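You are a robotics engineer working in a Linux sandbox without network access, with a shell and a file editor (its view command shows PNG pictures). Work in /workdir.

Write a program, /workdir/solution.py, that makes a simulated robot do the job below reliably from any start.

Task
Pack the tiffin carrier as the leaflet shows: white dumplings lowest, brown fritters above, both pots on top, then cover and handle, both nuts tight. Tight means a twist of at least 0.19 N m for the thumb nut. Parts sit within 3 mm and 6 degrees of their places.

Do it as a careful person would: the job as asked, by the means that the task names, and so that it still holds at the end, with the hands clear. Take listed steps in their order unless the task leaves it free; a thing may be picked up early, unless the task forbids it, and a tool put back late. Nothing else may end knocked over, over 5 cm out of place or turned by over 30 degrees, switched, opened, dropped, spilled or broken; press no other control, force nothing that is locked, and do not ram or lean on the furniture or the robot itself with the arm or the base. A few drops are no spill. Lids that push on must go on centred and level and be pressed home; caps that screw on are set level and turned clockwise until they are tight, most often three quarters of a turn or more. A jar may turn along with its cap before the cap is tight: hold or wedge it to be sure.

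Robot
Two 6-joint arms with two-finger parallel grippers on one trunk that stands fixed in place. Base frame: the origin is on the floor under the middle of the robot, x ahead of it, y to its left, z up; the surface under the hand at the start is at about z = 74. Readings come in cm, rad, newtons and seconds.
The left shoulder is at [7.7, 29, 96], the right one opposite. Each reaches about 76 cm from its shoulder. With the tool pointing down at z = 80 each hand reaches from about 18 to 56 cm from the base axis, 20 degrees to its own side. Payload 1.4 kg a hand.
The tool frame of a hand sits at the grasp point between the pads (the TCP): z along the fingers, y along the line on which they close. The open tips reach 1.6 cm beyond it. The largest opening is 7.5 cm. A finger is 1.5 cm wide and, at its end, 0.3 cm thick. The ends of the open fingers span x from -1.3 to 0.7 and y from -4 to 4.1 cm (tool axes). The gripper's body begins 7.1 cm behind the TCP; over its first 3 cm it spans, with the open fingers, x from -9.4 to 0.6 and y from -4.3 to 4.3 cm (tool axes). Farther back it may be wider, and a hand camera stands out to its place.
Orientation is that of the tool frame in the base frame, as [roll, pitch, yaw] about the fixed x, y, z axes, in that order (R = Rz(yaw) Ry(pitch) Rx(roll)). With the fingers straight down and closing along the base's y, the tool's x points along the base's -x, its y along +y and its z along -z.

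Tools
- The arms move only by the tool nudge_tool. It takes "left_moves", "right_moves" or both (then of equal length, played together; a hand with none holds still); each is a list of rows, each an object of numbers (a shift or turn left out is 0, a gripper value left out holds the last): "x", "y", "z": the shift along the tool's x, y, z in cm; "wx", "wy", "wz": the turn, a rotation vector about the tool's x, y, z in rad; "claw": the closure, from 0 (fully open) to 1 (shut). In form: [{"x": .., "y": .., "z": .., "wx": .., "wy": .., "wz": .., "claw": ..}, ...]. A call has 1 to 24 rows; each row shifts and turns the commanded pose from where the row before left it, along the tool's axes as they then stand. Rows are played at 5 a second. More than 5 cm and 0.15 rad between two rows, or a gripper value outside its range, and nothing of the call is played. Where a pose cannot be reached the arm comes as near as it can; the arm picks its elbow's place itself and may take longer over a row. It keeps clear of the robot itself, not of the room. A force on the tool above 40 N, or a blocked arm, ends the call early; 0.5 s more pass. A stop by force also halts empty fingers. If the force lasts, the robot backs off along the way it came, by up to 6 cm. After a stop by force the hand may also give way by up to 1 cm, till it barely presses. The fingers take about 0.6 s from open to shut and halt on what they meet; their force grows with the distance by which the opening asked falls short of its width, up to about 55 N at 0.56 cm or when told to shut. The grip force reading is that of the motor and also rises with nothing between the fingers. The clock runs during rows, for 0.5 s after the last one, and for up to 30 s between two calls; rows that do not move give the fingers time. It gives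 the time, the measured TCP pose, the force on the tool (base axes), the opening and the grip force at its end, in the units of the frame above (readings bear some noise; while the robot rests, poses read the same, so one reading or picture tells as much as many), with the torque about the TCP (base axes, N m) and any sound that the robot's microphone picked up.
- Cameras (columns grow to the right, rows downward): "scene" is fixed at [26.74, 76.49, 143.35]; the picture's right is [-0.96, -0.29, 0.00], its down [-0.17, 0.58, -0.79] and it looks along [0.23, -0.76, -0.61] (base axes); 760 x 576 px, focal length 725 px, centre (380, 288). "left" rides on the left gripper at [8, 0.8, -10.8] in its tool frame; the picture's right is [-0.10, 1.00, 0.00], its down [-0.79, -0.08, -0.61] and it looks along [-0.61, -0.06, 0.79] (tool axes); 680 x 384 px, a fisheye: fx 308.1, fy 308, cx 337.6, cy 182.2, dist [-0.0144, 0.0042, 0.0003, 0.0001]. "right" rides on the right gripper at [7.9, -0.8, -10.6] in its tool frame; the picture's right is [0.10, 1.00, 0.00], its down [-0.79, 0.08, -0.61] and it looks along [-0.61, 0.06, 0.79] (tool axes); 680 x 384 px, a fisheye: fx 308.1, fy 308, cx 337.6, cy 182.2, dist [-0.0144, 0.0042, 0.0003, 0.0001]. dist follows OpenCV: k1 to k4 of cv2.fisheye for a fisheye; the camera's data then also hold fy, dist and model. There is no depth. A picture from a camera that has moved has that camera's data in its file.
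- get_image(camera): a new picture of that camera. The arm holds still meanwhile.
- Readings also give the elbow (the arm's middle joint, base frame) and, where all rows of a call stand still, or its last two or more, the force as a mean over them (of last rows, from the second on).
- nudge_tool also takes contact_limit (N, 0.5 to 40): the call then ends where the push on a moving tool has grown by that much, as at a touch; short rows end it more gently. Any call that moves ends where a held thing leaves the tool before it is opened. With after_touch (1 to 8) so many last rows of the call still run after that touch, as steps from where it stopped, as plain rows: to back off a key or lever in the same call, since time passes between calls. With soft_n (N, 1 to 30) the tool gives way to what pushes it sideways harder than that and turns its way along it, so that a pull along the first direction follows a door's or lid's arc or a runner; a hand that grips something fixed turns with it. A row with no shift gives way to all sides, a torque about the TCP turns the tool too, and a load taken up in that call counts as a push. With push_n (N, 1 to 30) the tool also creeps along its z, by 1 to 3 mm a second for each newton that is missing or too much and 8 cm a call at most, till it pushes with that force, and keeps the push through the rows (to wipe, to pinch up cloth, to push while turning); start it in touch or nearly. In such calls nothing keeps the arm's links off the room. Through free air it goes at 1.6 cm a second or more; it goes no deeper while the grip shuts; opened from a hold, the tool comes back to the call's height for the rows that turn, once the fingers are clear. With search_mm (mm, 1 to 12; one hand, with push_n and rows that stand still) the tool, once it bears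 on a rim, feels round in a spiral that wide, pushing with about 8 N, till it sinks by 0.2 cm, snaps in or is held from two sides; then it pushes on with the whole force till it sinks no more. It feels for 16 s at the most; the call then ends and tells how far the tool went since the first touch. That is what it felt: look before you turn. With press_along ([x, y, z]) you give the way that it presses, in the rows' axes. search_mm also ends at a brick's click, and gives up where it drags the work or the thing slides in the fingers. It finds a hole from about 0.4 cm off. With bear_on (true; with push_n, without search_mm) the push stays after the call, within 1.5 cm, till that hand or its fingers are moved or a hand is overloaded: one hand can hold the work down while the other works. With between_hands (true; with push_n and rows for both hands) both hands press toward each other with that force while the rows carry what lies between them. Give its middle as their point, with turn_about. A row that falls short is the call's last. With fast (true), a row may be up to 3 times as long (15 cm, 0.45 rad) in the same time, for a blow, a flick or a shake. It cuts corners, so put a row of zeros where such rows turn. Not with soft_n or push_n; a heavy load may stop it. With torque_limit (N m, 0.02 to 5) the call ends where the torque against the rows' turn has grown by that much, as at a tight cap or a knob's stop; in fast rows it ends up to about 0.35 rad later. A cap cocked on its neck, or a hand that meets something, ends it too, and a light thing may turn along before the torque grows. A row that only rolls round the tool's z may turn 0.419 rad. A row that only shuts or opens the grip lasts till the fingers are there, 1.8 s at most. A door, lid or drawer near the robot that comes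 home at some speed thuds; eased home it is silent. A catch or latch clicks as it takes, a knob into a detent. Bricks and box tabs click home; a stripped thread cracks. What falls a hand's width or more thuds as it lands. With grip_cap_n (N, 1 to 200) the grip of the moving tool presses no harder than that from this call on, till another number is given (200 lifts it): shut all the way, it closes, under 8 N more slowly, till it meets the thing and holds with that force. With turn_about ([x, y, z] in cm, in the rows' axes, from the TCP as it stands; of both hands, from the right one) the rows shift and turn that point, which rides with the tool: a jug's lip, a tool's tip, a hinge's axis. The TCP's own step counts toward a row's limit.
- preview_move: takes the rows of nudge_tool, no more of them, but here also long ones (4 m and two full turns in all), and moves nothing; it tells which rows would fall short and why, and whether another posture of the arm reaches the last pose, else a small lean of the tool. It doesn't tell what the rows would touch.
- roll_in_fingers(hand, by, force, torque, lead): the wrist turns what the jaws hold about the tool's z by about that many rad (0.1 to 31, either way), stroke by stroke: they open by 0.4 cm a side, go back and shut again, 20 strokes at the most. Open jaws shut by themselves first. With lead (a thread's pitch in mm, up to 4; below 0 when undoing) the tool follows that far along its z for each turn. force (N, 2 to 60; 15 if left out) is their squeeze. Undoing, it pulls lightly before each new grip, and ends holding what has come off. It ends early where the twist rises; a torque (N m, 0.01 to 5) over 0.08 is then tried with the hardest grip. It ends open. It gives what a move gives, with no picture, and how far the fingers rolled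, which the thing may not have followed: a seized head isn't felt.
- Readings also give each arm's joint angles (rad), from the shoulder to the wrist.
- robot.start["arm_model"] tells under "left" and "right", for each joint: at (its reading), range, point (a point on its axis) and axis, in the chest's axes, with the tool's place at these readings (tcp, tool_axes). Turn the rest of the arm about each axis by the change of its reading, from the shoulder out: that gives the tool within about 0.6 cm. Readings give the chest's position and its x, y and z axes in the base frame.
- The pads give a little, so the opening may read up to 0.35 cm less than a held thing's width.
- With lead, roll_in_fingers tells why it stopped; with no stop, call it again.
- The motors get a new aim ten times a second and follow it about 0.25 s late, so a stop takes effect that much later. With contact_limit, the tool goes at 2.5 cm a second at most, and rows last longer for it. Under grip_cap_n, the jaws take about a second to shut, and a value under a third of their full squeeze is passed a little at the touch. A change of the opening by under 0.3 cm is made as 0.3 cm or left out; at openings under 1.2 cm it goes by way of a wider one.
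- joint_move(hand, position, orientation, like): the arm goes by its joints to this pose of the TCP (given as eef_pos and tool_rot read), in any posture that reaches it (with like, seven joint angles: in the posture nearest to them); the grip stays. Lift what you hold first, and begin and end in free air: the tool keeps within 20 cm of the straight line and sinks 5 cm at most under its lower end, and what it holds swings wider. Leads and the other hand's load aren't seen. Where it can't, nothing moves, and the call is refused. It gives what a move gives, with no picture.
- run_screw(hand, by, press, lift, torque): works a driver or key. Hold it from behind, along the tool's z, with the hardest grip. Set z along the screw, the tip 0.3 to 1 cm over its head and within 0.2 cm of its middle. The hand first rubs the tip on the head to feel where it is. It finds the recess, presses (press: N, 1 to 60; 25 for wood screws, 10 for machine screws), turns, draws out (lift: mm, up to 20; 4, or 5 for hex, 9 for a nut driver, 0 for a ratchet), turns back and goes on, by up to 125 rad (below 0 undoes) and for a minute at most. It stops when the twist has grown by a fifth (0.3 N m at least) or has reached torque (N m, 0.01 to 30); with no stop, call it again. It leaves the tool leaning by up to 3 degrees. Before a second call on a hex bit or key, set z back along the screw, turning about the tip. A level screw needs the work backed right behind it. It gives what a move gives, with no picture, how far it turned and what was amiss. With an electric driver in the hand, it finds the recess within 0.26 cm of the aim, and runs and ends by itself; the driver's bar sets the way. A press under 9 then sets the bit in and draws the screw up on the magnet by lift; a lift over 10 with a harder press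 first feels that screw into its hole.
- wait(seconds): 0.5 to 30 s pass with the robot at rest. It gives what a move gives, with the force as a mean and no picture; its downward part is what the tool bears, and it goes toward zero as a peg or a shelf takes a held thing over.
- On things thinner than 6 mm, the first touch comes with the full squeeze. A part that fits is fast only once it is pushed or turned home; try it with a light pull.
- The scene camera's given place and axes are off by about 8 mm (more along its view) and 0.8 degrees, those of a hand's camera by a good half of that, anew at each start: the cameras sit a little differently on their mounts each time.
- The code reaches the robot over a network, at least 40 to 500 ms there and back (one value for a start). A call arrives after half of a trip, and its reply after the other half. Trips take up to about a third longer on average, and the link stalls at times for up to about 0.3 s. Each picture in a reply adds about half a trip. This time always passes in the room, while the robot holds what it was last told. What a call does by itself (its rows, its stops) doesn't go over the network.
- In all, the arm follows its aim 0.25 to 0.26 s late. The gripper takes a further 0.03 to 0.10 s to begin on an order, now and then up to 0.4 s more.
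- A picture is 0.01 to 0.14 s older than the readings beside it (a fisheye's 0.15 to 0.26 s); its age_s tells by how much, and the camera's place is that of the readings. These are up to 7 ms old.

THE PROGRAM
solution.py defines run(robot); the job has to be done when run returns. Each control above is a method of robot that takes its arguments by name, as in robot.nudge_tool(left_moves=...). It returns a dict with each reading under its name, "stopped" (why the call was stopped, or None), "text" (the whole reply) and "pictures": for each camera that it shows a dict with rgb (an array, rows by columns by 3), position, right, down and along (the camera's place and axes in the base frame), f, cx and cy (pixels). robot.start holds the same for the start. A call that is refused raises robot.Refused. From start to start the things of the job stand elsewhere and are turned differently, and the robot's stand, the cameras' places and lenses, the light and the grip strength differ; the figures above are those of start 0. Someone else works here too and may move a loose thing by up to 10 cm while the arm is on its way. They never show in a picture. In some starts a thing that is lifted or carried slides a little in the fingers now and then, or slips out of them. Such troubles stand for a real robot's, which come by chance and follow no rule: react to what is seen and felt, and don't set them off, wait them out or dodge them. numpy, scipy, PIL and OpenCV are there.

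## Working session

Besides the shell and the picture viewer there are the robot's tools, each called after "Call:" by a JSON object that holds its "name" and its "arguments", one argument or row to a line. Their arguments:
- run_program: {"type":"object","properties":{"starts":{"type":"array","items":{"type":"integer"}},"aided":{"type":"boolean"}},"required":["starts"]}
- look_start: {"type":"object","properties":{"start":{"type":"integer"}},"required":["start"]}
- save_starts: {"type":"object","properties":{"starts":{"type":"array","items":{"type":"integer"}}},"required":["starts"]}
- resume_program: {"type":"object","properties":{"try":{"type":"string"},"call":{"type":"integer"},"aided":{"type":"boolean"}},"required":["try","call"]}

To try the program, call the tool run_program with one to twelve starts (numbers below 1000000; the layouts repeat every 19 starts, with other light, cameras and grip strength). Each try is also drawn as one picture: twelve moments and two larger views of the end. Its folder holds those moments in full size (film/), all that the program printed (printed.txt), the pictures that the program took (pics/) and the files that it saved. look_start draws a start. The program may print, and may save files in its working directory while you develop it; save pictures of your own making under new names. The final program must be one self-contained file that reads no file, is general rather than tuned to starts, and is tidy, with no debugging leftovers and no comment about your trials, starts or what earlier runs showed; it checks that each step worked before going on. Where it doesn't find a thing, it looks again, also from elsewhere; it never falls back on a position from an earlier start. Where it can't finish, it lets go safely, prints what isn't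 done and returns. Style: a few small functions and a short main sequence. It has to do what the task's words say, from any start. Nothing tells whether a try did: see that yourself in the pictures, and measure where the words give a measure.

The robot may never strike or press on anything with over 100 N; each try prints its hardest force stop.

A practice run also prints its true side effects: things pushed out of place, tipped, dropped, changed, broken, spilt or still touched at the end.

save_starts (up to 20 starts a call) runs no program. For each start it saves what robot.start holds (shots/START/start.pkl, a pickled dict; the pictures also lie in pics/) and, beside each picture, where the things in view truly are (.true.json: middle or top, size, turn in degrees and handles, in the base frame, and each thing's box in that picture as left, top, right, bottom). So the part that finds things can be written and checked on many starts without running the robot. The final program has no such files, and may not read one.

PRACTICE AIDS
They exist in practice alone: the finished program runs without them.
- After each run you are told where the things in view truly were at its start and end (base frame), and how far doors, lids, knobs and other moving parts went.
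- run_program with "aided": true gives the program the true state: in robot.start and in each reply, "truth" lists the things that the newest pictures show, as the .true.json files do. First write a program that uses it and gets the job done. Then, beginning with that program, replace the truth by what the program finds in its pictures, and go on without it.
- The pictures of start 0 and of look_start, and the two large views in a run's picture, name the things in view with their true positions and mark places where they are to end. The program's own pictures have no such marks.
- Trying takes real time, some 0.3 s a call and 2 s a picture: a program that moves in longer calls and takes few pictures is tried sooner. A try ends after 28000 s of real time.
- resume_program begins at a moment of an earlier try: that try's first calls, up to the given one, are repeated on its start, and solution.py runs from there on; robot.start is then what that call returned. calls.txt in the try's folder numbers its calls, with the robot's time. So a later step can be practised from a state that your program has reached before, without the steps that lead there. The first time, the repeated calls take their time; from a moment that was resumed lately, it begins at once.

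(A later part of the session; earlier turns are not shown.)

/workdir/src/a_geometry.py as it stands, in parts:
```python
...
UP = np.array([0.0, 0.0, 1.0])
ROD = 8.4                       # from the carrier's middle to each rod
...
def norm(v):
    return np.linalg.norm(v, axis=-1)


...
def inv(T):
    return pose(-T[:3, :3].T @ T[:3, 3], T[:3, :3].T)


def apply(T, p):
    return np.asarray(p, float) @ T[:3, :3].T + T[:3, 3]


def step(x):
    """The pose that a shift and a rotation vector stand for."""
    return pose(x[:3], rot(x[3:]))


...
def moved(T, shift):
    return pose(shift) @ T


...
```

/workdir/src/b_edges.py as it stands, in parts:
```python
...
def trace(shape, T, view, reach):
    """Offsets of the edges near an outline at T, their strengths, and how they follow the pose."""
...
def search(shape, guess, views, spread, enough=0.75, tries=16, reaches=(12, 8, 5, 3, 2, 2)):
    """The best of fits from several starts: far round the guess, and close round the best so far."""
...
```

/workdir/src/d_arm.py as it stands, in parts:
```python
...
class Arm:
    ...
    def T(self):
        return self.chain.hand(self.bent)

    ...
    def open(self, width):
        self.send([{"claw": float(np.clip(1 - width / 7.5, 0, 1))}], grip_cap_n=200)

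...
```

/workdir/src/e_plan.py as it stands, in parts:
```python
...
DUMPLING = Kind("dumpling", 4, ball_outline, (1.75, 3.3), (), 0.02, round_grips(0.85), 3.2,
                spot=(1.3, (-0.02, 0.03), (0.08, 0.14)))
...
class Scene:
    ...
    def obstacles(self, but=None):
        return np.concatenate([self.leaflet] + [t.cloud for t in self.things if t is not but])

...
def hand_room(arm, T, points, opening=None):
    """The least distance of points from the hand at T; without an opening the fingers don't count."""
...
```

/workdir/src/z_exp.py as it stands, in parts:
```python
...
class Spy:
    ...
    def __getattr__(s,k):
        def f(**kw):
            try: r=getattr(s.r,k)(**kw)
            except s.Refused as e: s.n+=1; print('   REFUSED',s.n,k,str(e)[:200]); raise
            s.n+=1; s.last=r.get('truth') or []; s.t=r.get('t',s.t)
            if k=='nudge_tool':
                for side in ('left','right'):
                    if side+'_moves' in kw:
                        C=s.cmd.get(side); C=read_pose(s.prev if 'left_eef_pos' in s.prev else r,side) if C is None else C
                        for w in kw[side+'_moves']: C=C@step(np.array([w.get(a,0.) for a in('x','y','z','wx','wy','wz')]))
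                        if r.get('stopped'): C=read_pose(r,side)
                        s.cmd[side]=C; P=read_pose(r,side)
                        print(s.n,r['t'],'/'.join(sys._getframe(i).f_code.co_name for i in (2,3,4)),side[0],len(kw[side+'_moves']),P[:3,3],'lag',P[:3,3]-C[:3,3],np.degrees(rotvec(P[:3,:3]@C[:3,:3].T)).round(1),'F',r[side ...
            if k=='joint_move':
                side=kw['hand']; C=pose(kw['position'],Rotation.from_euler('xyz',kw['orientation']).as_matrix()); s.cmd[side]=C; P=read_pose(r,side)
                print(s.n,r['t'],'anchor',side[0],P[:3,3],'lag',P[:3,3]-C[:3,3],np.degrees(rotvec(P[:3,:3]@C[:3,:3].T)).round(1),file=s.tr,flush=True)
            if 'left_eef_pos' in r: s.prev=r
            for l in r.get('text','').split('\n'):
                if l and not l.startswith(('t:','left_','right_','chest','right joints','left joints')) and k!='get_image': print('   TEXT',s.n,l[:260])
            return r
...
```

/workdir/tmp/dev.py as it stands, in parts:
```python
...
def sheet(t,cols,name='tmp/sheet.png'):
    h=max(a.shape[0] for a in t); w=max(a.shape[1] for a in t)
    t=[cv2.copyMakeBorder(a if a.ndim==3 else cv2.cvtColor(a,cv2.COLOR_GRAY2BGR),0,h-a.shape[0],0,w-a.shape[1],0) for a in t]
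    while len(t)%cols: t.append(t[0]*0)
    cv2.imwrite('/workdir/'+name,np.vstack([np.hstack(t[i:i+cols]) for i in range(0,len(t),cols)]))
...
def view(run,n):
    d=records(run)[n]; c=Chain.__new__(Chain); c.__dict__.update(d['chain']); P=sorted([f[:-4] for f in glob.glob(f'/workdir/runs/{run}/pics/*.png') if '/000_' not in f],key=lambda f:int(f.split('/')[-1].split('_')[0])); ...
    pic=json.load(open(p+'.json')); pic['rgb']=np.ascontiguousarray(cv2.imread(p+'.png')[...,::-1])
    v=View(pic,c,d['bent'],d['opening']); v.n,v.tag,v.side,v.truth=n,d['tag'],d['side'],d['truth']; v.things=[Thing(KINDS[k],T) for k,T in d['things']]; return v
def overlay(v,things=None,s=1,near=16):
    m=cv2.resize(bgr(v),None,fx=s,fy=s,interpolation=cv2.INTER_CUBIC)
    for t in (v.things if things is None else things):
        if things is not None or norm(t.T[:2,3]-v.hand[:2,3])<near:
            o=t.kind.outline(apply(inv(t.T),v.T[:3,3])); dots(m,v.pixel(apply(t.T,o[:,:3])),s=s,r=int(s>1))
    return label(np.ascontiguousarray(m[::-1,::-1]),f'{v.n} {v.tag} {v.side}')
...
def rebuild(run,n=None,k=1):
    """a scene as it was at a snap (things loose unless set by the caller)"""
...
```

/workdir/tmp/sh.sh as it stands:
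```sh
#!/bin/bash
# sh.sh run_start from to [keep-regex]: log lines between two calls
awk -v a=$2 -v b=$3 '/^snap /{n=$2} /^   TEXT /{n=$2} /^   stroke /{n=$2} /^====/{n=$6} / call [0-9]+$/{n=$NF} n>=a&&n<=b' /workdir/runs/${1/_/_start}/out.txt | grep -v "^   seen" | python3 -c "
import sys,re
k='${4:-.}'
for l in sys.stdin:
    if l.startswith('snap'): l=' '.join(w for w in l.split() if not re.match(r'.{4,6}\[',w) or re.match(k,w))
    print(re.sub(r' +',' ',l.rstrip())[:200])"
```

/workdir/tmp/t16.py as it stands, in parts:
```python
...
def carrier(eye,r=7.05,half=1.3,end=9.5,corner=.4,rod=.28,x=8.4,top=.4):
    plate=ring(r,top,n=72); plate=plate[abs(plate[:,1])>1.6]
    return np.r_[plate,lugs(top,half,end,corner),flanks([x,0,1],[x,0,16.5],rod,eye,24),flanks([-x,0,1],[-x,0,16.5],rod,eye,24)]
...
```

```bash
cd /workdir; sed -i "s/'right joints','left joints'))/'right joints','left joints','stops so far'))/" src/z_exp.py; sed -i 's/grep -v "^   seen"/grep -v "^   seen\\|stops so far"/' tmp/sh.sh; awk '($1>=216&&$1<=227)||($1>=333&&$1<=341)||($1>=414&&$1<=426)' runs/062_start72/trace.txt | cut -c1-200; cat > tmp/t93.py <<'EOF'
exec(open('/workdir/tmp/dev.py').read())
run='062_start72'; sc=rebuild(run,216,2); arm=sc.right
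ball=min([t for t in sc.things if t.kind is DUMPLING],key=lambda t:norm(t.middle-[51.7,-8,77]))
H=ball.T@DUMPLING.grips[38,5]; print(H)
C=sc.carrier.T
for x in(ROD,-ROD):
    p=apply(inv(H),apply(C,np.array([[x,0,z] for z in range(3,18,2)]))); print(p)
print(apply(arm.chain.camera @ step(arm.chain.errors[9:]), [0, 0, -1]))
for r in(0,2,4): print(hand_room(arm,moved(H,r*UP),sc.obstacles(ball),4.2))
sheet([overlay(view(run,n)) for n in (216,411)],2)
EOF
python3 tmp/t93.py
```

```text
217 326.1 send/play/line r 4 [52.01 -9.49 82.49] lag [ 0.83 -1.26  3.76] [-2.4 -2.  -2.9] F [-9.6, -4.4, 13.0] M [-0.97, -0.27, -0.21] w 4.21 0.0
218 327.1 send/play/line r 2 [51.92 -9.5  82.4 ] lag [ 1.71 -1.94  4.94] [-3.5 -3.3 -4.3] F [-4.8, -4.2, 16.7] M [-1.18, -0.51, -0.56] w 4.21 0.1
219 327.9 send/play/line r 1 [51.9  -9.62 82.22] lag [ 1.92 -2.51  4.76] [-4.6 -3.8 -4.5] F [-2.3, -5.4, 17.7] M [-0.92, -0.22, -0.36] w 4.21 0.1
220 329.1 send/play/line r 3 [51.79 -9.62 81.58] lag [ 3.08 -3.71  8.16] [-8.7 -6.  -6.2] F [-13.6, -8.2, 30.3] M [-2.26, -0.91, -0.7] w 4.21 0.1
221 330.3 send/play/line r 3 [52.01 -9.8  81.99] lag [ 2.17 -2.85  5.57] [-5.6 -4.3 -5. ] F [-5.0, -4.5, 20.1] M [-1.48, -0.32, -0.4] w 4.21 0.0
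222 331.1 send/play/line r 1 [52.01 -9.8  81.99] lag [ 2.17 -2.85  5.57] [-5.6 -4.2 -5. ] F [-6.6, -6.1, 20.7] M [-1.33, -0.37, -0.42] w 4.21 0.1
223 331.9 send/play/line r 1 [52.01 -9.8  81.98] lag [ 2.17 -2.84  5.57] [-5.6 -4.2 -5. ] F [-5.3, -6.0, 19.7] M [-1.29, -0.32, -0.41] w 4.21 0.0
224 332.7 send/play/line r 1 [52.01 -9.8  81.98] lag [ 2.17 -2.84  5.57] [-5.5 -4.3 -5. ] F [-5.2, -6.4, 20.7] M [-1.32, -0.36, -0.42] w 4.21 0.0
225 334.5 send/play/line r 4 [ 51.6  -10.76  82.12] lag [0. 0. 0.] [0. 0. 0.] F [1.7, -0.8, 2.1] M [-0.14, 0.09, -0.07] w 4.21 0.0
227 336.6 send/open/free_hands l 1 [23.9  43.31 99.97] lag [ 0.09  0.06 -0.  ] [ 0.1 -0.   0.1] F [-0.3, 0.2, -0.2] M [0.02, -0.01, 0.05] w 2.59 0.0
333 504.1 send/play/line r 2 [51.59 -9.59 82.15] lag [ 1.35 -1.97  4.69] [-3.5 -2.5 -4.2] F [-2.7, -4.6, 17.8] M [-1.08, -0.64, -0.53] w 4.21 0.0
334 504.9 send/play/line r 1 [51.57 -9.66 82.05] lag [ 1.54 -2.45  4.59] [-4.2 -2.7 -4.7] F [-6.1, -6.1, 16.1] M [-0.82, -0.39, -0.42] w 4.21 0.1
335 506.1 send/play/line r 3 [51.48 -9.71 81.34] lag [ 2.32 -3.66  7.83] [-8.3 -3.8 -6.4] F [-11.8, -8.3, 29.1] M [-2.0, -1.02, -0.87] w 4.21 0.2
336 507.3 send/play/line r 3 [51.76 -9.9  81.75] lag [ 1.87 -2.84  5.33] [-5.7 -3.8 -4.9] F [-11.9, -7.4, 18.8] M [-1.15, -0.53, -0.42] w 4.21 0.1
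337 508.1 send/play/line r 1 [51.76 -9.9  81.76] lag [ 1.87 -2.84  5.34] [-5.6 -3.8 -4.9] F [-6.8, -6.4, 19.2] M [-1.16, -0.42, -0.5] w 4.21 0.1
338 508.9 send/play/line r 1 [51.76 -9.9  81.76] lag [ 1.85 -2.82  5.34] [-5.6 -3.8 -4.8] F [-7.1, -6.4, 19.1] M [-1.14, -0.44, -0.47] w 4.21 0.0
339 509.8 send/play/line r 1 [51.76 -9.9  81.76] lag [ 1.85 -2.82  5.34] [-5.6 -3.8 -4.8] F [-6.9, -6.0, 19.4] M [-1.15, -0.48, -0.51] w 4.21 0.0
340 511.4 send/play/line r 3 [ 51.19 -11.03  81.8 ] lag [0. 0. 0.] [0. 0. 0.] F [1.6, 0.8, 1.2] M [-0.11, 0.07, -0.09] w 4.21 0.1
414 636.7 send/play/line r 1 [51.48 -9.84 81.78] lag [ 1.25 -2.93  4.07] [-4.7 -1.8 -4.8] F [-6.6, -8.4, 15.1] M [-0.67, -0.34, -0.28] w 4.21 0.0
415 637.9 send/play/line r 3 [51.65 -9.83 81.47] lag [ 2.19 -4.28  7.46] [-8.8 -3.5 -7.1] F [-8.9, -9.4, 28.7] M [-1.74, -0.9, -0.72] w 4.21 0.0
416 638.9 send/play/line r 2 [ 51.69 -10.01  81.66] lag [ 1.83 -2.96  5.26] [-5.1 -3.2 -5.2] F [-2.3, -4.9, 21.0] M [-1.27, -0.27, -0.41] w 4.21 0.1
417 639.8 send/play/line r 1 [ 51.68 -10.02  81.63] lag [ 1.8  -2.91  5.23] [-5.2 -3.1 -5.1] F [-10.1, -6.8, 18.2] M [-1.16, -0.57, -0.49] w 4.21 0.2
418 640.6 send/play/line r 1 [ 51.67 -10.01  81.64] lag [ 1.79 -2.91  5.24] [-5.2 -3.1 -5.1] F [-6.6, -6.9, 17.8] M [-0.94, -0.42, -0.44] w 4.21 0.1
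419 641.4 send/play/line r 1 [ 51.68 -10.01  81.64] lag [ 1.81 -2.92  5.24] [-5.2 -3.2 -5.2] F [-4.1, -6.1, 19.2] M [-1.1, -0.39, -0.49] w 4.21 0.0
420 642.6 send/play/line r 3 [51.53 -9.95 81.01] lag [ 2.75 -4.29  8.55] [-9.7 -4.8 -7.1] F [-17.0, -9.6, 33.2] M [-2.26, -1.3, -0.95] w 4.21 0.1
421 644.4 send/play/line r 3 [ 52.11 -10.82  84.27] lag [ 2.27 -3.77  8.32] [-9.7 -4.3 -6.9] F [1.0, 0.4, -1.7] M [0.08, -0.02, 0.03] w 4.21 0.2
422 645.2 send/play/line r 1 [ 52.17 -10.93  84.23] lag [ 2.26 -3.74  8.28] [-9.7 -4.2 -6.8] F [-0.6, -0.4, -1.2] M [0.04, 0.0, 0.0] w 4.21 0.0
423 646.0 send/play/line r 1 [ 52.17 -11.02  84.37] lag [ 2.19 -3.7   8.43] [-9.6 -4.2 -6.8] F [-4.6, -0.3, -1.2] M [0.06, -0.05, -0.04] w 4.21 0.2
424 646.8 send/open/cradle r 1 [ 52.16 -10.97  84.39] lag [ 2.18 -3.65  8.45] [-9.6 -4.2 -6.7] F [0.3, 0.7, -0.6] M [0.05, -0.01, -0.02] w 4.21 0.1
425 648.2 send/cradle/pick r 1 [ 52.12 -11.02  84.5 ] lag [ 2.14 -3.7   8.56] [-9.9 -4.5 -7. ] F [5.1, 0.9, 0.4] M [0.0, 0.06, 0.03] w 2.59 0.1
[[-0.07 -1.    0.05 51.73]
 [-0.84  0.09  0.53 -8.22]
 [-0.53 -0.   -0.85 77.68]
 [ 0.    0.    0.    1.  ]]
[[  9.62  -0.77  -5.2 ]
 [  8.56  -0.77  -6.89]
 [  7.5   -0.77  -8.59]
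 [  6.44  -0.77 -10.28]
 [  5.38  -0.77 -11.98]
 [  4.32  -0.77 -13.68]
 [  3.26  -0.77 -15.37]
 [  2.2   -0.77 -17.07]]
[[ -4.41  -3.69   3.57]
 [ -5.47  -3.69   1.88]
 [ -6.53  -3.69   0.18]
 [ -7.59  -3.69  -1.52]
 [ -8.65  -3.69  -3.21]
 [ -9.71  -3.69  -4.91]
 [-10.77  -3.69  -6.6 ]
 [-11.83  -3.69  -8.3 ]]
[  8.35  -0.63 -12.3 ]
0.3724607410430909
0.4106258153915405
0.5337705443765492
```

```bash
cd /workdir; cat > tmp/t94.py <<'EOF'
import glob,re,numpy as np,sys
for f in sorted(glob.glob('runs/062_start*/trace.txt')+glob.glob('runs/052_start*/trace.txt')):
    out=[]
    for l in open(f):
        m=re.search(r'lag \[([^\]]*)\]',l)
        if m:
            v=np.array(m.group(1).split(),float); w=l.split()
            if np.linalg.norm(v)>2.3: out.append(f"{w[0]}:{w[2].split('/')[-1]}{v.round(1).tolist()}".replace(' ',''))
    print(f[5:16],len(out),*out[:6])
EOF
python3 tmp/t94.py; python3 -c "
import cv2
m=cv2.imread('start0/pics/000_scene.png'); print(m.shape)
cv2.imwrite('tmp/sheet.png',cv2.resize(m[60:400,180:560],None,fx=2.5,fy=2.5,interpolation=cv2.INTER_CUBIC))"
```

```text
052_start38 1 363:line[-0.9,-0.0,-2.4]
052_start40 0
052_start41 0
052_start44 6 167:line[-0.8,-0.2,-2.2] 376:line[-0.8,-0.1,-2.2] 574:line[-0.6,-0.4,-2.2] 833:line[-0.7,-0.4,-2.2] 1222:line[-1.0,-0.2,-2.5] 1296:line[-0.8,0.6,-2.6]
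052_start46 3 171:line[-0.7,-0.2,-2.4] 357:line[-0.8,0.2,-2.2] 363:go[-0.9,0.2,-2.1]
052_start47 2 132:line[-0.6,-0.8,-2.1] 989:line[-0.6,0.6,-2.5]
052_start48 0
052_start49 1 173:line[0.0,0.0,-4.3]
052_start50 4 356:line[-0.7,0.1,-2.4] 695:line[-0.9,0.2,-2.5] 1004:line[-1.1,-0.1,-2.3] 1098:line[-0.7,0.4,-3.2]
052_start51 0
052_start54 1 1095:line[-1.1,-0.2,-2.2]
052_start56 1 127:line[-0.5,-0.8,-2.2]
062_start57 4 473:line[-0.9,-0.1,-2.3] 930:line[0.9,0.2,2.2] 1107:line[-1.1,-0.3,-2.6] 1178:line[-0.8,0.6,-2.9]
062_start58 5 684:line[-0.8,0.2,-2.2] 784:line[0.7,0.5,2.4] 785:line[0.9,0.7,2.6] 786:line[1.0,0.6,2.7] 1130:line[-1.3,-0.0,-2.7]
062_start61 2 519:line[-0.6,-0.8,-2.5] 524:go[-0.6,-0.7,-2.2]
062_start62 1 1091:line[-0.6,0.6,-2.3]
062_start64 0
062_start68 7 153:go[0.0,0.0,-4.0] 157:line[-0.0,-0.0,-4.3] 459:line[-1.0,-0.0,-2.4] 464:go[-0.9,0.2,-2.3] 692:line[-1.0,0.3,-2.2] 696:go[-0.8,0.7,-2.1]
062_start69 12 361:line[-0.7,0.1,-2.2] 599:line[-0.9,0.3,-2.4] 900:line[-1.1,-0.2,-2.4] 1018:line[-0.6,0.5,-3.0] 1310:line[0.8,0.2,2.2] 1311:line[0.8,0.3,2.4]
062_start70 0
062_start71 0
062_start72 42 217:line[0.8,-1.3,3.8] 218:line[1.7,-1.9,4.9] 219:line[1.9,-2.5,4.8] 220:line[3.1,-3.7,8.2] 221:line[2.2,-2.8,5.6] 222:line[2.2,-2.8,5.6]
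062_start74 0
062_start75 0
(576, 760, 3)
```

View /workdir/tmp/sheet.png

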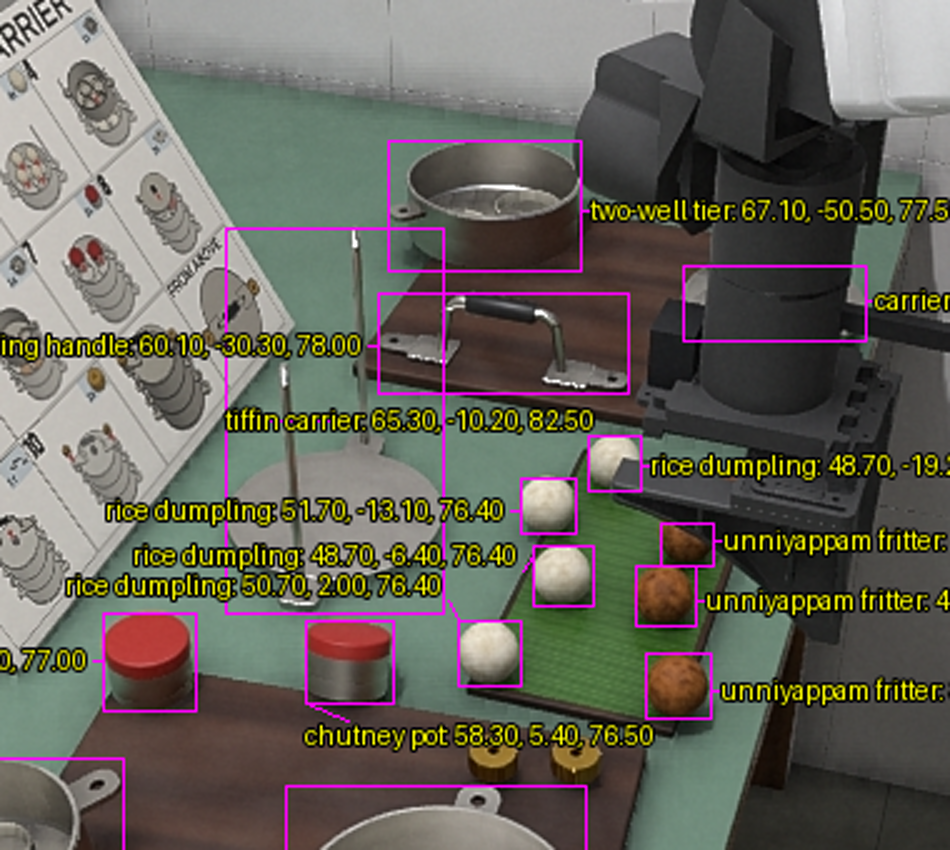

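```bash
cd /workdir; awk '($1>=140&&$1<=160)' runs/062_start68/trace.txt | cut -c1-150; bash tmp/sh.sh 062_68 145 158 'xx' ; echo; bash tmp/sh.sh 062_58 795 830 'chut'; echo; bash tmp/sh.sh 062_62 720 740 'chut'; echo;  bash tmp/sh.sh 062_74 640 700 'chut'
```

```text
140 233.7 send/open/pick r 1 [23.83 -3.4  92.26] lag [-0.05 -0.09  0.04] [-0.1  0.3  0.1] F [-1.6, -1.8, -1.3] M [0.03, 0.02, -0.01] w 2.61 0.2
143 236.4 send/play/line r 3 [23.64 -2.17 88.29] lag [ 0.04 -0.05  0.31] [ 0.2 -0.1 -0.2] F [1.7, -0.3, 2.6] M [-0.08, 0.06, 0.05] w 2.61 0.1
144 237.2 send/play/line r 1 [23.48 -2.12 87.05] lag [-0.06 -0.04  0.12] [0.1 0.2 0.2] F [1.4, -0.4, 0.9] M [0.0, 0.04, 0.03] w 2.61 0.0
145 238.1 send/play/line r 1 [23.63 -2.14 86.8 ] lag [ 0.   -0.06  0.13] [0.3 0.2 0.1] F [1.0, 0.3, 0.2] M [-0.04, 0.02, -0.02] w 2.61 0.1
146 239.4 send/shut/pick r 1 [23.57 -2.04 86.81] lag [-0.06  0.04  0.14] [ 0.3 -0.3  0.8] F [1.3, -0.6, 0.1] M [-0.1, 0.18, 0.3] w 0.31 52.7
147 240.6 send/play/bear r 2 [23.57 -1.99 86.84] lag [-0.65 -0.72 -0.78] [-2.   1.8 -0.2] F [-1.2, -1.4, -3.7] M [0.1, 0.1, 0.13] w 0.31 52.8
148 241.5 send/play/bear l 1 [35.98 -0.16 87.62] lag [-0.1  -0.22 -0.02] [-0.4 -0.1 -1.3] F [-4.3, 3.3, 0.3] M [-0.16, -0.16, -0.26] w 0.35 53.2
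149 242.5 send/open/pick l 1 [35.94 -0.16 87.64] lag [-0.14 -0.22 -0.  ] [-0.4  0.  -1.1] F [-1.2, 0.5, -0.1] M [-0.06, -0.04, -0.12] w 2.34 0.1
150 244.2 send/play/line l 5 [35.87  1.15 93.18] lag [-0.08 -0.   -0.66] [ 0.5  0.4 -0. ] F [-0.7, -0.3, -1.5] M [-0.01, -0.04, 0.03] w 2.34 0.1
153 246.7 send/play/go l 4 [35.87  1.14 93.18] lag [ 0.04  0.01 -4.  ] [-0.  -0.   0.1] F [-0.1, -0.1, -1.1] M [0.01, 0.0, -0.02] w 2.34 0.0
154 247.6 anchor l [35.83  1.11 93.15] lag [-0.04 -0.03 -0.03] [ 0. -0.  0.]
156 249.8 send/open/free_hands l 1 [35.84  1.12 93.15] lag [-0.03 -0.02 -0.03] [ 0. -0.  0.] F [-0.5, -1.0, 1.1] M [0.0, 0.01, 0.0] w 3.55 0.0
157 250.7 send/play/line l 3 [35.83  1.13 93.37] lag [-0.03 -0.02 -4.28] [0.1 0.1 0.1] F [-1.5, 0.9, -1.2] M [0.02, 0.0, 0.03] w 3.55 0.1
158 251.6 anchor l [35.84  1.14 93.35] lag [ 0.01  0.01 -0.02] [-0. -0. -0.]
160 253.9 send/play/line r 2 [23.6  -1.95 88.75] lag [-0.62 -0.78 -0.95] [-2.   2.  -0.4] F [-4.3, -2.2, -5.1] M [0.08, 0.06, -0.04] w 0.31 52.9
snap 152 245.4 check_hold r [23.1 -1.3 87.3] 0.31
 hold four-well tier 0.31 [29.76 -0.16 83.18] 0.2 by [ 0.08 0.24 -0.01 0.33 0.02 -1.99] 0.98
 TEXT 153 left hand out of reach, approached as far as the arm can: row 1 (row 1: the arm would meet the other arm; short by 0.6 cm and 0.0 rad)
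 from stack/bring/park/travel/go/play/send call 154
Trouble with the lowest tier: the left arm fell short.
 TEXT 157 left hand out of reach, approached as far as the arm can: row 1 (row 1: the arm would meet the other arm; short by 1.1 cm and 0.0 rad)
 travel spare -2.2 2 right [23.07 -1.23 89.19] [ 55.91 -38.27 82.79]

snap 796 1105.3 gaze r [ 54.2 -19.2 96.1] 7.49
 refit two-well tier [ 62.76 -17.88 83.93] by [-0.13 -0.05 0.02 -0.03 -0.04 0.27] 0.79
 inside [-3.32 -0.07 0.29] 0.1 0.64 [0.25 0.7 ]
 fill [np.float64(0.25)] 1
 bring pot [70.57 12.8 74.81] left inf [0 0] [0.8 inf] [inf 1.3] meet inf
 shift left 2.6 (np.int64(67), np.int64(14)) [52. 7. 75.2] 0 0
snap 801 1114.7 pick l [68.6 14. 84.2] 6.6 chutot[68.4,18.8,77.0]y76t0
 refit pot [70.42 12.83 74.78] by [-0.15 0.04 -0.03 0.04 -0.47 0. ] 0.23
snap 806 1120.1 gaze l [61.5 14.6 88.9] 7.49
snap 811 1124.7 gaze l [61.5 14.6 89. ] 7.49
 examine pot [69.28 13.81 77.47] 91 2 0.3
 from fill/bring/shift/pick/confirm/examine call 811
Trouble with the pots: the pot is not where it was.
 wells [1.41 1.27]

snap 723 1246.5 pick l [64.7 11.2 83.9] 6.71
 refit pot [64.95 10.16 74.93] by [ 0.16 0.33 0.11 0.57 -0.79 0. ] 0.37
snap 729 1255.8 gaze l [61.1 10.7 84.2] 7.5
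snap 735 1265.3 gaze l [60.8 17.6 89.1] 7.5
 examine pot [65.67 11.58 76.96] 90 -85 0.27
 from fill/bring/shift/pick/confirm/examine call 735
Trouble with the pots: the pot is not where it was.
 wells [0.99 1.5 ]

==== step 6 done, call 640 t 889.2 cpu 73 wall 1168
 wells [1.09 1.16]
 fill [] 0
 bring pot [51.89 17.26 75.09] left 1.6 [64 13] [0.2 1.2] [0.6 2. ] meet inf
snap 645 899.0 pick l [50.2 18.8 84.3] 6.69 chutot[52.8,17.1,77.0]y-92t0
 refit pot [51.88 17.22 75.1 ] by [-0.02 -0.04 0.01 -0.44 -0.61 -0. ] 0.86
snap 656 910.5 check_hold l [51.5 17.6 82.9] 0.0 chutot[52.4,17.1,77.0]y-88t0
 from fill/bring/pick/check_hold call 656
Trouble with the pots: the pot is not in the hand.
 TEXT 659 stopped in row 1 (left hand): the held thing left the tool; the commanded pose is now the measured one
Trouble with the pots: stopped in row 1 (left hand): the held thing left the tool; the commanded pose is now the measured one.
 wells [1.08 1.15]
 fill [] 0
 bring pot [51.53 17.16 75.02] left 1.6 [65 13] [0.2 1.2] [0.6 2. ] meet inf
```

```bash
cd /workdir; cat src/i_nuts.py; bash tmp/sh.sh 062_69 1290 1345 'thum' | cut -c1-170; echo;  bash tmp/sh.sh 062_74 1255 1285 'thum' | cut -c1-170
```

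```text
# ---------------------------------------------------------------- the nuts

TWIST = 0.3     # N m asked of the wrist for a tight nut, with a margin for the joints' friction
JAWS = 3.7      # the opening between two strokes
PITCH = 0.1
RUN = 0.6       # how far a nut runs down its rod


def sweep(scene, arm, hand, nut, limit=1.0):
    """The widest range of headings through which hand(heading) can be turned round a nut."""
    points = scene.obstacles(nut)
    high = points[points[:, 2] > scene.carrier.T[2, 3] + LUG + 0.15]
    radial, runs = arm.heading(hand(0)[:3, 3]), [[]]
    for heading in radial + np.arange(-64, 65, 4):
        T = hand(heading)
        if strain(arm, T) < limit and min(hand_room(arm, T, points) - 0.5, hand_room(arm, T, high, JAWS)) > 0.8:
            runs[-1].append(heading)
        else:
            runs.append([])
    run = max(runs, key=len) or [radial]
    return run[0], run[-1]


def stays(arm):
    """Whether the gripped nut stays down under a light pull."""
    grip = arm.T
    arm.line(grip, lag=arm.push(-3), pace=0.5)
    rise = arm.T[2, 3] - grip[2, 3]
    print('   pull',round(rise,2),arm.T[:3,3]-grip[:3,3],np.degrees(arm.lag).round(1))  #D
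    if rise < 0.5:
        arm.line(grip, pace=0.8)
    return rise < 0.5


def start_nut(scene, nut, x):
    """Slides a held nut onto the tip of the rod at x, and gives it a first twist."""
    arm, carrier, tip = nut.holder, scene.carrier, np.array([x, 0, TIPS - 0.1])

    def hand(height, heading, aside=0):
        grip = inv(nut.local)
        return pose(apply(carrier.T, tip + height * UP) + aside, yawed(heading - bearing(grip[:3, 2]))) @ grip

    def offset():
        print('   nut at',(nut.T[:3, 3] - apply(carrier.T, tip)).round(2),'lag',np.degrees(arm.lag).round(1))  #D
        return nut.T[:3, 3] - apply(carrier.T, tip)

    def sight():
        """Measures nut and rod in one picture; returns the line of sight, along which this is least exact."""
        view = check_hold(arm, nut)
        if not sight_stack(scene, view, 0.25, 0.6) | sight_rods(scene, view, [(0.08, 0.1)]):
            raise Trouble("the carrier is not where it was expected")
        return unit(nut.T[:3, 3] - view.T[:3, 3])

    def dab(aside, radius=0):
        """Presses the nut down lightly; returns the height over the rod's tip at which it stays."""
        arm.line(hand(0.6, high, aside))
        arm.settle(hand(0.4, high, aside), 0.06, 6, 0.1)
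        lag = arm.lag + arm.push(0.5)
        arm.line(hand(-0.6, high, aside), lag=lag, pace=0.2)
        if radius and offset()[2] > -0.3:
            wiggle(arm, hand(-0.5, high, aside), nut.T[:3, 3], radius, lag)
        return offset()[2]

    low, high = sweep(scene, arm, lambda heading: hand(-0.6, heading), nut)
    if high - low < 12:
        raise Trouble("the nut has turned in the fingers")
    travel(scene, arm, hand(2.5, high))
    for attempt in range(3):
        arm.line(hand(1.4, high))
        arm.settle(hand(1, high), 0.2, 2, 0.3)
        ray = sight()
        height = dab(0.45 * unit(np.cross(UP, ray)))     # a touch beside the hole tells the rest
        print('   ray',ray,low,high)  #D
        carrier.put(moved(carrier.T, height * (ray * ray[2] + 0.1 * UP) / (ray[2] ** 2 + 0.1)))
        if any(dab(0.15 * k * toward(bearing(ray)), 0.2) < -0.3 for k in sorted(range(-3, 4), key=abs)):
            twist_once(arm, nut.T[:3, 3], high - low, 2)
            if stays(arm):
                nut.gap, nut.start = RUN, None
                return let_go(nut, carrier)
            arm.line(*[hand(1.4, heading) for heading in np.linspace(low, high, 9)])
    raise Trouble("the nut does not go onto its rod")


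def place_nut(scene, x):
    """Puts a nut on the rod at x, unless one is seen there."""
    def place_costs(arm, part):
        """Only grips count in which the camera sees the rod, and the hand can be turned round it."""
        cost = hand_costs(scene, arm, part, tip, NUT.grips, JAWS, (0, 2))
        for k, grip in enumerate(NUT.grips[0]):
            lean = np.degrees(np.arctan2(-grip[2, 0], -grip[2, 2]))
            low, high = sweep(scene, arm, lambda a: pose(tip[:3, 3], yawed(a)) @ grip, part) if 30 < lean < 70 else (0, 0)
            cost[:, k] += 30 / (high - low - 24) if high - low > 24 else np.inf
        return cost

    check_nuts(scene)
    if not nut_at(scene, x):
        tip = scene.carrier.T @ pose([x, 0, TIPS - 0.7])
        start_nut(scene, bring(scene, nearest_loose(scene, NUT), place_costs), x)
        check_nuts(scene)


def nut_at(scene, x):
    return next((nut for nut in scene.on(scene.carrier, NUT) if nut.local[0, 3] * x > 0), None)


def twist_once(arm, axis, degrees, push=0.5):
    """Turns the gripped nut clockwise. Returns the degrees turned, and whether it took the full twist."""
    grip, tight = arm.T, False
    axis[:2] -= grip[:2, 1] * (grip[:3, 1] @ (axis + UP - grip[:3, 3]))
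    try:
        arm.line(*[round_about(axis, -a) @ grip for a in np.linspace(0, degrees, 9)[1:]], lag=arm.push(push), torque_limit=TWIST)
    except Trouble as stop:
        if "torque" not in str(stop):
            raise
        tight = True
    planes = np.array([grip[:3, 1], arm.T[:3, 1]])
    turned = wrap(bearing(grip[:3, 2]) - bearing(arm.T[:3, 2]))
    r=arm.reply; print('   stroke',arm.robot.n,axis,round(turned,1),tight,'F',r[arm.side+'_wrist_force'],'M',r[arm.side+'_ft_torque'],'g',r[arm.side+'_finger_force'],arm.width,np.degrees(arm.lag).round(1))  #D
    if turned > 30:     # the axis lies in the fingers' middle plane, both before and after
        axis[:2] += 0.7 * np.linalg.solve(planes[:, :2], (planes * ([grip[:3, 3], arm.T[:3, 3]] - axis - UP)).sum(1))
    return turned, tight


def turn_nut(scene, nut, most):
    """Turns a nut stroke by stroke till it is tight, by some degrees at most. Returns those turned, and whether it is."""
    carrier = scene.carrier
    axis = np.r_[nut.T[:2, 3], carrier.T[2, 3] + LUG]

    def hand(heading, lean):
        return pose(axis, yawed(heading)) @ pose([0.2, 0, 0]) @ round_grip(0.7, lean)

    options = [(arm, lean, *sweep(scene, arm, lambda heading: hand(heading, lean), nut, 0.7))
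               for arm in scene.arms for lean in range(40, 73, 8)]
    arm, lean, low, high = max(options, key=lambda option: option[3] - option[2])
    print('   strokes',arm.side,lean,low,high)  #D
    if high - low < 20:
        raise Trouble("the nut is out of reach")
    travel(scene, arm, moved(hand(high, lean), 3 * UP))
    arm.open(JAWS)
    T, share = search(nut_outline, nut.T, [arm.look()], leeway(0.3, (3, 3, 0.1)))
    print('   nut seen',T[:3,3]-axis,round(tilt(T),1),round(share,2))  #D
    if share > 0.45:
        axis[:2] = T[:2, 3]
    lower(arm, hand(high, lean))
    total, stops = 0, 0
    while total < most and stops < 2:
        if total:
            arm.line(*[hand(heading, lean) for heading in np.linspace(bearing(arm.T[:3, 2]), high, 9)[1:]])
            arm.settle(hand(high, lean), 0.25, 2, 0.1)
        arm.shut(NUT.force)
        if not gripped(arm, NUT):
            raise Trouble("the fingers missed the nut")
        turned, tight = twist_once(arm, axis, high - low)
        arm.open(JAWS)
        total, stops = total + max(turned, 1), (stops + 1 if turned < 25 else 1) * tight
        nut.gap -= turned * PITCH / 360
    arm.line(moved(arm.T, 3.5 * UP))
    carrier.put(moved(carrier.T, np.r_[axis[:2] - nut.T[:2, 3], 0] / 2))
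    return total, stops > 0


def check_nuts(scene):
    """Finds how far the nuts have come down their rods, and forgets those that are not there."""
    view, carrier = face_carrier(scene, LUG), scene.carrier
    if not (sight_stack(scene, view, 0.4, 2) or sight_stack(scene, view, 1.5, 6)):
        raise Trouble("the carrier is not where it was expected")
    for nut in scene.on(carrier, NUT):
        place = carrier.T @ pose([np.sign(nut.local[0, 3]) * ROD, 0, LUG + 0.3])
        T, share = search(nut_outline, place, [view], leeway((0.08, 0.08, 0.35), (3, 3, 0.1)))
        print('   nut on',nut.local[0,3],twist(inv(place)@T)*[1,1,1,57,57,57]+[0,0,.3,0,0,0],round(share,2))  #D
        if share < 0.4:
            scene.things.remove(nut)
            raise Trouble("a nut is not on its rod")
        nut.start = nut.start or T[2, 3] - carrier.T[2, 3]
        seen = RUN + T[2, 3] - carrier.T[2, 3] - nut.start
        nut.put(moved(place, (seen - 0.3) * UP), carrier)
        nut.gap = max(nut.gap, seen - 0.25)


def fasten(scene):
    """Runs the nuts down in turn, each a little past the other, so the handle stays level, till neither turns any more."""
    firm = 0
    for x in (ROD, -ROD) * 8:
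        place_nut(scene, next((end for end in (x, -x) if not nut_at(scene, end)), x))
        nut, other = nut_at(scene, x), nut_at(scene, -x)
        if not (nut and other):
            continue
        if firm >= 3 and max(nut.local[2, 3], other.local[2, 3]) < LUG + 0.25:
            return
        way = 0.15 if firm else max(nut.gap - min(other.gap - 0.08, 0.2), 0.01)
        total, tight = turn_nut(scene, nut, 360 * way / PITCH)
        slipped = not tight and nut.gap < -0.2      # the fingers' grip bears more than a tight nut's twist
        firm = firm + 1 if slipped or tight and total < 50 else int(tight)
        print('  visit',x,round(total),tight,firm,round(nut.gap,2))  #D
    raise Trouble("the nuts do not get tight")
snap 1298 2098.6 face_carrier r [ 58. -13.7 98. ] 3.72
 stack by [-0.02 -0.02 -0.01 0. -0. -1.32] 0.51 -84.7
 nut on 8.400000000000002 [-0. -0.04 -0.45 1.13 -1.61 0. ] 0.87
 nut on -8.4 [ 0.01 0.04 0.18 -2.11 -0.34 -0. ] 0.87
 strokes right 72 -14.82265038107945 61.17734961892055
snap 1304 2108.4 turn_nut r [ 66.7 -20.9 94.8] 3.72
 nut seen [ 0.02 -0.13 0.02] 1.5 0.51
 from fasten/turn_nut call 1316
Trouble with tightening the nuts: the fingers missed the nut.

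 stroke 1256 [ 57.91 -10.47 89.92] 95.5 False F [0.2, 0.7, -0.4] M [-0.17, -0.07, 0.03] g 58.5 2.51 [-0.1 0.4 -0.3 0.7 0.8 0.6]
 stroke 1261 [ 57.95 -10.5 89.92] 95.4 False F [-9.4, -5.8, -0.1] M [-0.02, -0.33, -0.02] g 57.9 2.55 [ 0. 0.4 -0.6 1.2 0.8 0.8]
 stroke 1266 [ 57.93 -10.52 89.92] 95.4 False F [-1.9, 0.0, -0.1] M [-0.07, -0.1, 0.12] g 58.2 2.58 [-0.1 0.3 -0.1 0.5 0.9 0.6]
 stroke 1271 [ 57.92 -10.49 89.92] 95.0 False F [6.7, 3.3, 0.0] M [-0.02, -0.06, 0.11] g 58.6 2.58 [-0.2 0.6 -0.5 0.9 1. 0.9]
 TEXT 1275 stopped in row 10 (right hand): the torque grew by the amount asked; the commanded pose is now the measured one
 stroke 1275 [ 57.92 -10.43 89.92] 51.1 True F [0.0, -0.8, -0.1] M [0.11, 0.0, 0.0] g 57.8 2.55 [0. 0. 0. 0. 0. 0.]
 from fasten/turn_nut call 1278
Trouble with tightening the nuts: the fingers missed the nut.
```

```bash
cd /workdir; awk '($1>=1304&&$1<=1318)' runs/062_start69/trace.txt | cut -c1-175; grep "^snap 1304\|^snap 1298" runs/062_start69/out.txt | cut -c1-400; echo; awk '($1>=1272&&$1<=1280)' runs/062_start74/trace.txt | cut -c1-175; echo; awk '($1>=1184&&$1<=1193)||($1>=1331&&$1<=1337)' runs/062_start75/trace.txt | cut -c1-175; grep -h "visit\|Trouble\|strokes" runs/062_start{69,75}/out.txt | cut -c1-100
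```

```text
1305 2110.0 send/play/line r 2 [ 66.38 -20.94  93.54] lag [-0.04 -0.01  0.64] [-0.1 -0.3  0.1] F [2.2, -0.3, 0.4] M [0.02, 0.06, 0.01] w 3.72 0.0
1306 2110.9 send/play/line r 1 [ 66.39 -20.99  92.98] lag [-0.08  0.04  0.33] [-0.  -0.1  0.2] F [-0.6, 0.9, 1.3] M [-0.05, 0.04, -0.03] w 3.72 0.0
1307 2111.8 send/play/line r 1 [ 66.72 -20.98  92.75] lag [0.21 0.12 0.93] [ 0.2 -1.4  0.3] F [6.3, -0.4, 1.5] M [-0.01, 0.13, -0.07] w 3.72 0.8
1308 2112.8 send/play/line r 1 [ 66.71 -21.03  92.76] lag [0.5  0.15 1.44] [ 0.3 -2.5  0.5] F [10.6, -0.5, 1.5] M [0.02, 0.16, -0.07] w 3.72 0.1
1309 2113.7 send/play/line r 1 [ 66.61 -21.04  92.65] lag [0.69 0.17 1.83] [ 0.3 -3.4  0.8] F [5.3, -0.2, 2.0] M [0.04, 0.12, -0.1] w 3.72 0.1
1310 2114.6 send/play/line r 1 [ 66.57 -21.01  92.62] lag [0.82 0.22 2.18] [ 0.5 -4.2  0.9] F [1.8, 1.0, 2.1] M [0.05, -0.03, -0.02] w 3.7 0.0
1311 2115.6 send/play/line r 1 [ 66.59 -20.98  92.6 ] lag [0.79 0.3  2.35] [ 0.6 -4.3  1.1] F [5.4, -0.9, 5.9] M [0.05, 0.29, -0.07] w 3.72 0.1
1312 2116.5 send/play/line r 1 [ 66.61 -20.92  92.52] lag [1.02 0.35 3.16] [ 1.1 -5.4  1.3] F [4.5, -0.9, 3.4] M [0.05, 0.04, 0.01] w 3.72 0.4
1313 2117.5 send/play/line r 1 [ 66.59 -20.67  92.55] lag [0.86 0.62 3.49] [ 1.2 -5.4  1.6] F [1.5, -0.5, 2.4] M [0.16, -0.03, 0.06] w 3.72 0.1
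1314 2118.8 send/play/line r 1 [ 66.62 -20.85  92.59] lag [0.8  0.52 3.41] [ 1.4 -5.2  1.8] F [9.6, -1.4, 5.0] M [0.0, 0.18, -0.02] w 3.72 0.6
1315 2119.7 send/play/line r 1 [ 66.64 -20.89  92.5 ] lag [0.83 0.53 3.35] [ 1.3 -5.2  1.7] F [1.1, -0.4, 4.1] M [0.08, 0.09, 0.0] w 3.72 0.5
1316 2120.8 send/shut/turn_nut r 1 [ 66.17 -20.36  92.47] lag [0.36 1.06 3.32] [ 2.1 -4.7  2.8] F [-2.1, 0.8, 4.0] M [0.07, 0.05, 0.01] w 0.0 44.6
1318 2123.2 send/open/free_hands l 1 [24.38 42.07 99.54] lag [-0.01 -0.09 -0.02] [-0.1 -0.2 -0.1] F [-0.4, 0.1, 0.0] M [-0.02, -0.03, -0.03] w 4.91 0.0
snap 1298 2098.6 face_carrier r [ 58.  -13.7  98. ] 3.72 carrle[65.8,-12.3,92.2]y-90t0
snap 1304 2108.4 turn_nut r [ 66.7 -20.9  94.8] 3.72 carrer[65.7,-12.2,89.8]y90t0 carrle[65.8,-12.3,92.2]y-90t0

1272 1958.6 send/open/turn_nut r 1 [ 58.25 -10.28  92.94] lag [0.04 0.17 0.27] [-0.  -0.4  0.9] F [-1.9, -1.8, 0.4] M [0.06, 0.01, 0.08] w 3.69 0.1
1273 1962.7 send/play/line r 16 [ 58.67 -10.76  92.89] lag [0.01 0.04 0.12] [ 0.1 -0.3  0.1] F [11.9, 0.5, 0.4] M [-0.09, 0.09, -0.06] w 3.69 0.1
1274 1963.8 send/shut/turn_nut r 1 [ 58.65 -10.76  92.8 ] lag [-0.01  0.04  0.03] [-0.1 -0.3  0.2] F [-1.8, 0.5, 0.1] M [0.08, 0.09, 0.03] w 2.55 57.7
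1275 1969.2 send/play/line r 16 [ 58.38 -10.33  93.02] lag [0. 0. 0.] [0. 0. 0.] F [0.0, -0.8, -0.1] M [0.11, 0.0, 0.0] w 2.55 57.8
1276 1970.3 send/open/turn_nut r 1 [ 58.39 -10.37  93.03] lag [ 0.01 -0.04  0.01] [0.1 0.  0.2] F [0.3, 0.7, 1.1] M [0.0, -0.01, -0.03] w 3.65 0.0
1277 1972.5 send/play/line r 8 [ 58.66 -10.69  93.02] lag [0.01 0.09 0.26] [-0.3 -0.3 -0.1] F [-12.5, 0.7, -1.7] M [0.0, -0.1, -0.07] w 3.65 0.1
1278 1973.6 send/shut/turn_nut r 1 [ 58.86 -10.28  93.56] lag [0.21 0.5  0.8 ] [ 1.3 -1.3  0.8] F [-1.5, 0.2, 0.8] M [0.06, -0.06, 0.06] w 0.0 39.0
1280 1975.8 send/open/free_hands l 1 [25.17 43.46 99.84] lag [ 0.04 -0.13  0.04] [-0.  -0.2 -0.1] F [-0.6, 0.4, 0.3] M [-0.04, -0.02, 0.04] w 4.86 0.0

1184 2074.5 send/open/turn_nut r 1 [ 52.84 -15.19  93.97] lag [ 0.4  -0.15  0.55] [ 0.3 -1.5 -0.5] F [-0.8, -1.7, 0.2] M [-0.03, -0.11, -0.02] w 3.7 0.0
1185 2078.6 send/play/line r 16 [ 52.49 -15.74  93.34] lag [-0.02  0.08  0.07] [ 0.  -0.1  0. ] F [-10.3, 2.1, -1.7] M [-0.04, -0.1, -0.08] w 3.7 0.0
1186 2079.8 send/shut/turn_nut r 1 [ 52.5  -15.73  93.39] lag [-0.01  0.09  0.12] [-0.1 -0.2 -0.1] F [2.8, -0.2, 1.8] M [-0.15, 0.13, 0.02] w 2.52 51.1
1187 2084.7 send/play/line r 16 [ 52.6  -14.98  93.53] lag [ 0.25 -0.04  0.16] [ 0.6 -0.6  0.3] F [-6.9, -3.8, -0.3] M [0.03, -0.2, 0.04] w 2.52 51.1
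1188 2086.0 send/open/turn_nut r 1 [ 52.51 -14.81  93.52] lag [0.16 0.13 0.15] [ 0.7 -0.6  0.4] F [-2.3, -1.6, -0.7] M [0.05, -0.05, 0.05] w 3.7 0.1
1189 2090.1 send/play/line r 16 [ 52.36 -15.75  93.42] lag [-0.08  0.04  0.15] [ 0.  -0.2  0.1] F [-11.2, 1.2, -1.6] M [0.07, -0.05, -0.04] w 3.7 0.1
1190 2091.3 send/shut/turn_nut r 1 [ 52.48 -15.78  93.52] lag [0.04 0.01 0.25] [-0.  -0.6 -0. ] F [0.1, 0.9, 0.2] M [-0.11, -0.11, -0.04] w 2.52 51.8
1191 2094.0 send/play/line r 16 [ 52.87 -15.38  94.77] lag [0. 0. 0.] [0. 0. 0.] F [-3.6, -1.5, -0.7] M [0.04, -0.05, 0.05] w 0.0 37.8
1331 2348.0 send/play/line r 1 [ 52.3  -15.67  94.41] lag [-0.08 -0.14 -0.06] [-0.1  0.3 -0.2] F [0.4, -0.1, 1.1] M [-0.01, 0.02, 0.0] w 3.7 0.0
1332 2349.1 send/play/line r 1 [ 52.5  -15.66  94.09] lag [ 0.08 -0.12  0.32] [-0.1 -0.1 -0.1] F [3.3, -0.4, 1.4] M [-0.01, 0.07, -0.02] w 3.7 0.1
1333 2350.2 send/play/line r 1 [ 52.34 -15.71  93.63] lag [ 0.07 -0.15  0.13] [-0.2 -0.2 -0.1] F [-0.8, -0.2, 0.2] M [0.01, -0.04, 0.03] w 3.7 0.0
1334 2351.2 send/play/line r 1 [ 52.39 -15.63  93.49] lag [ 0.11 -0.07  0.36] [-0.3 -0.5  0. ] F [1.1, -0.8, 1.2] M [0.02, 0.02, 0.02] w 3.7 0.1
1335 2352.5 send/shut/turn_nut r 1 [ 52.34 -15.66  93.47] lag [ 0.06 -0.1   0.34] [-0.  -0.3 -0. ] F [0.9, -1.3, 2.6] M [-0.14, -0.04, 0.12] w 2.52 50.8
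1336 2354.3 send/play/line r 16 [ 52.65 -15.07  94.53] lag [0. 0. 0.] [0. 0. 0.] F [-0.6, -0.5, 0.5] M [0.02, -0.03, 0.05] w 0.0 38.1
   strokes right 64 -14.472080113056142 61.527919886943856
  visit 8.4 1508 False 0 0.18
   strokes left 72 -62.23916307575777 5.760836924242227
  visit -8.4 1809 False 0 0.1
   strokes right 72 -14.82265038107945 61.17734961892055
Trouble with tightening the nuts: the fingers missed the nut.
   strokes right 64 -18.61571920018533 61.38428079981467
  visit 8.4 635 False 0 0.0
   strokes left 72 -57.389969383538016 2.61003061646198
  visit -8.4 339 True 1 0.0
   strokes right 64 -22.523730452693734 61.476269547306266
  visit 8.4 18 True 2 -0.0
   strokes left 72 -57.126775507094386 -1.1267755070943863
  visit -8.4 20 True 3 -0.0
   strokes right 48 -31.40960775442594 80.59039224557407
  visit 8.4 1447 False 0 0.2
   strokes left 64 -83.75347959510111 12.246520404898895
  visit -8.4 1815 False 0 0.1
   strokes right 48 -31.236375357766853 80.76362464223314
Trouble with tightening the nuts: stopped in row 5 (right hand): the held thing left the tool; the c
   strokes right 48 -31.358464913990026 80.64153508600998
  visit 8.4 110 True 1 0.01
   strokes left 64 -83.74732411303474 12.25267588696526
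  visit -8.4 315 True 1 0.01
   strokes right 48 -31.250780142809216 80.74921985719078
Trouble with tightening the nuts: stopped in row 3 (right hand): the held thing left the tool; the c
   strokes right 48 -31.301231886758245 80.69876811324175
  visit 8.4 5 True 1 0.01
   strokes left 72 -83.68277281585148 12.317227184148518
  visit -8.4 12 True 2 0.01
   strokes right 48 -31.266786576152228 80.73321342384777
  visit 8.4 4 True 3 0.01
```

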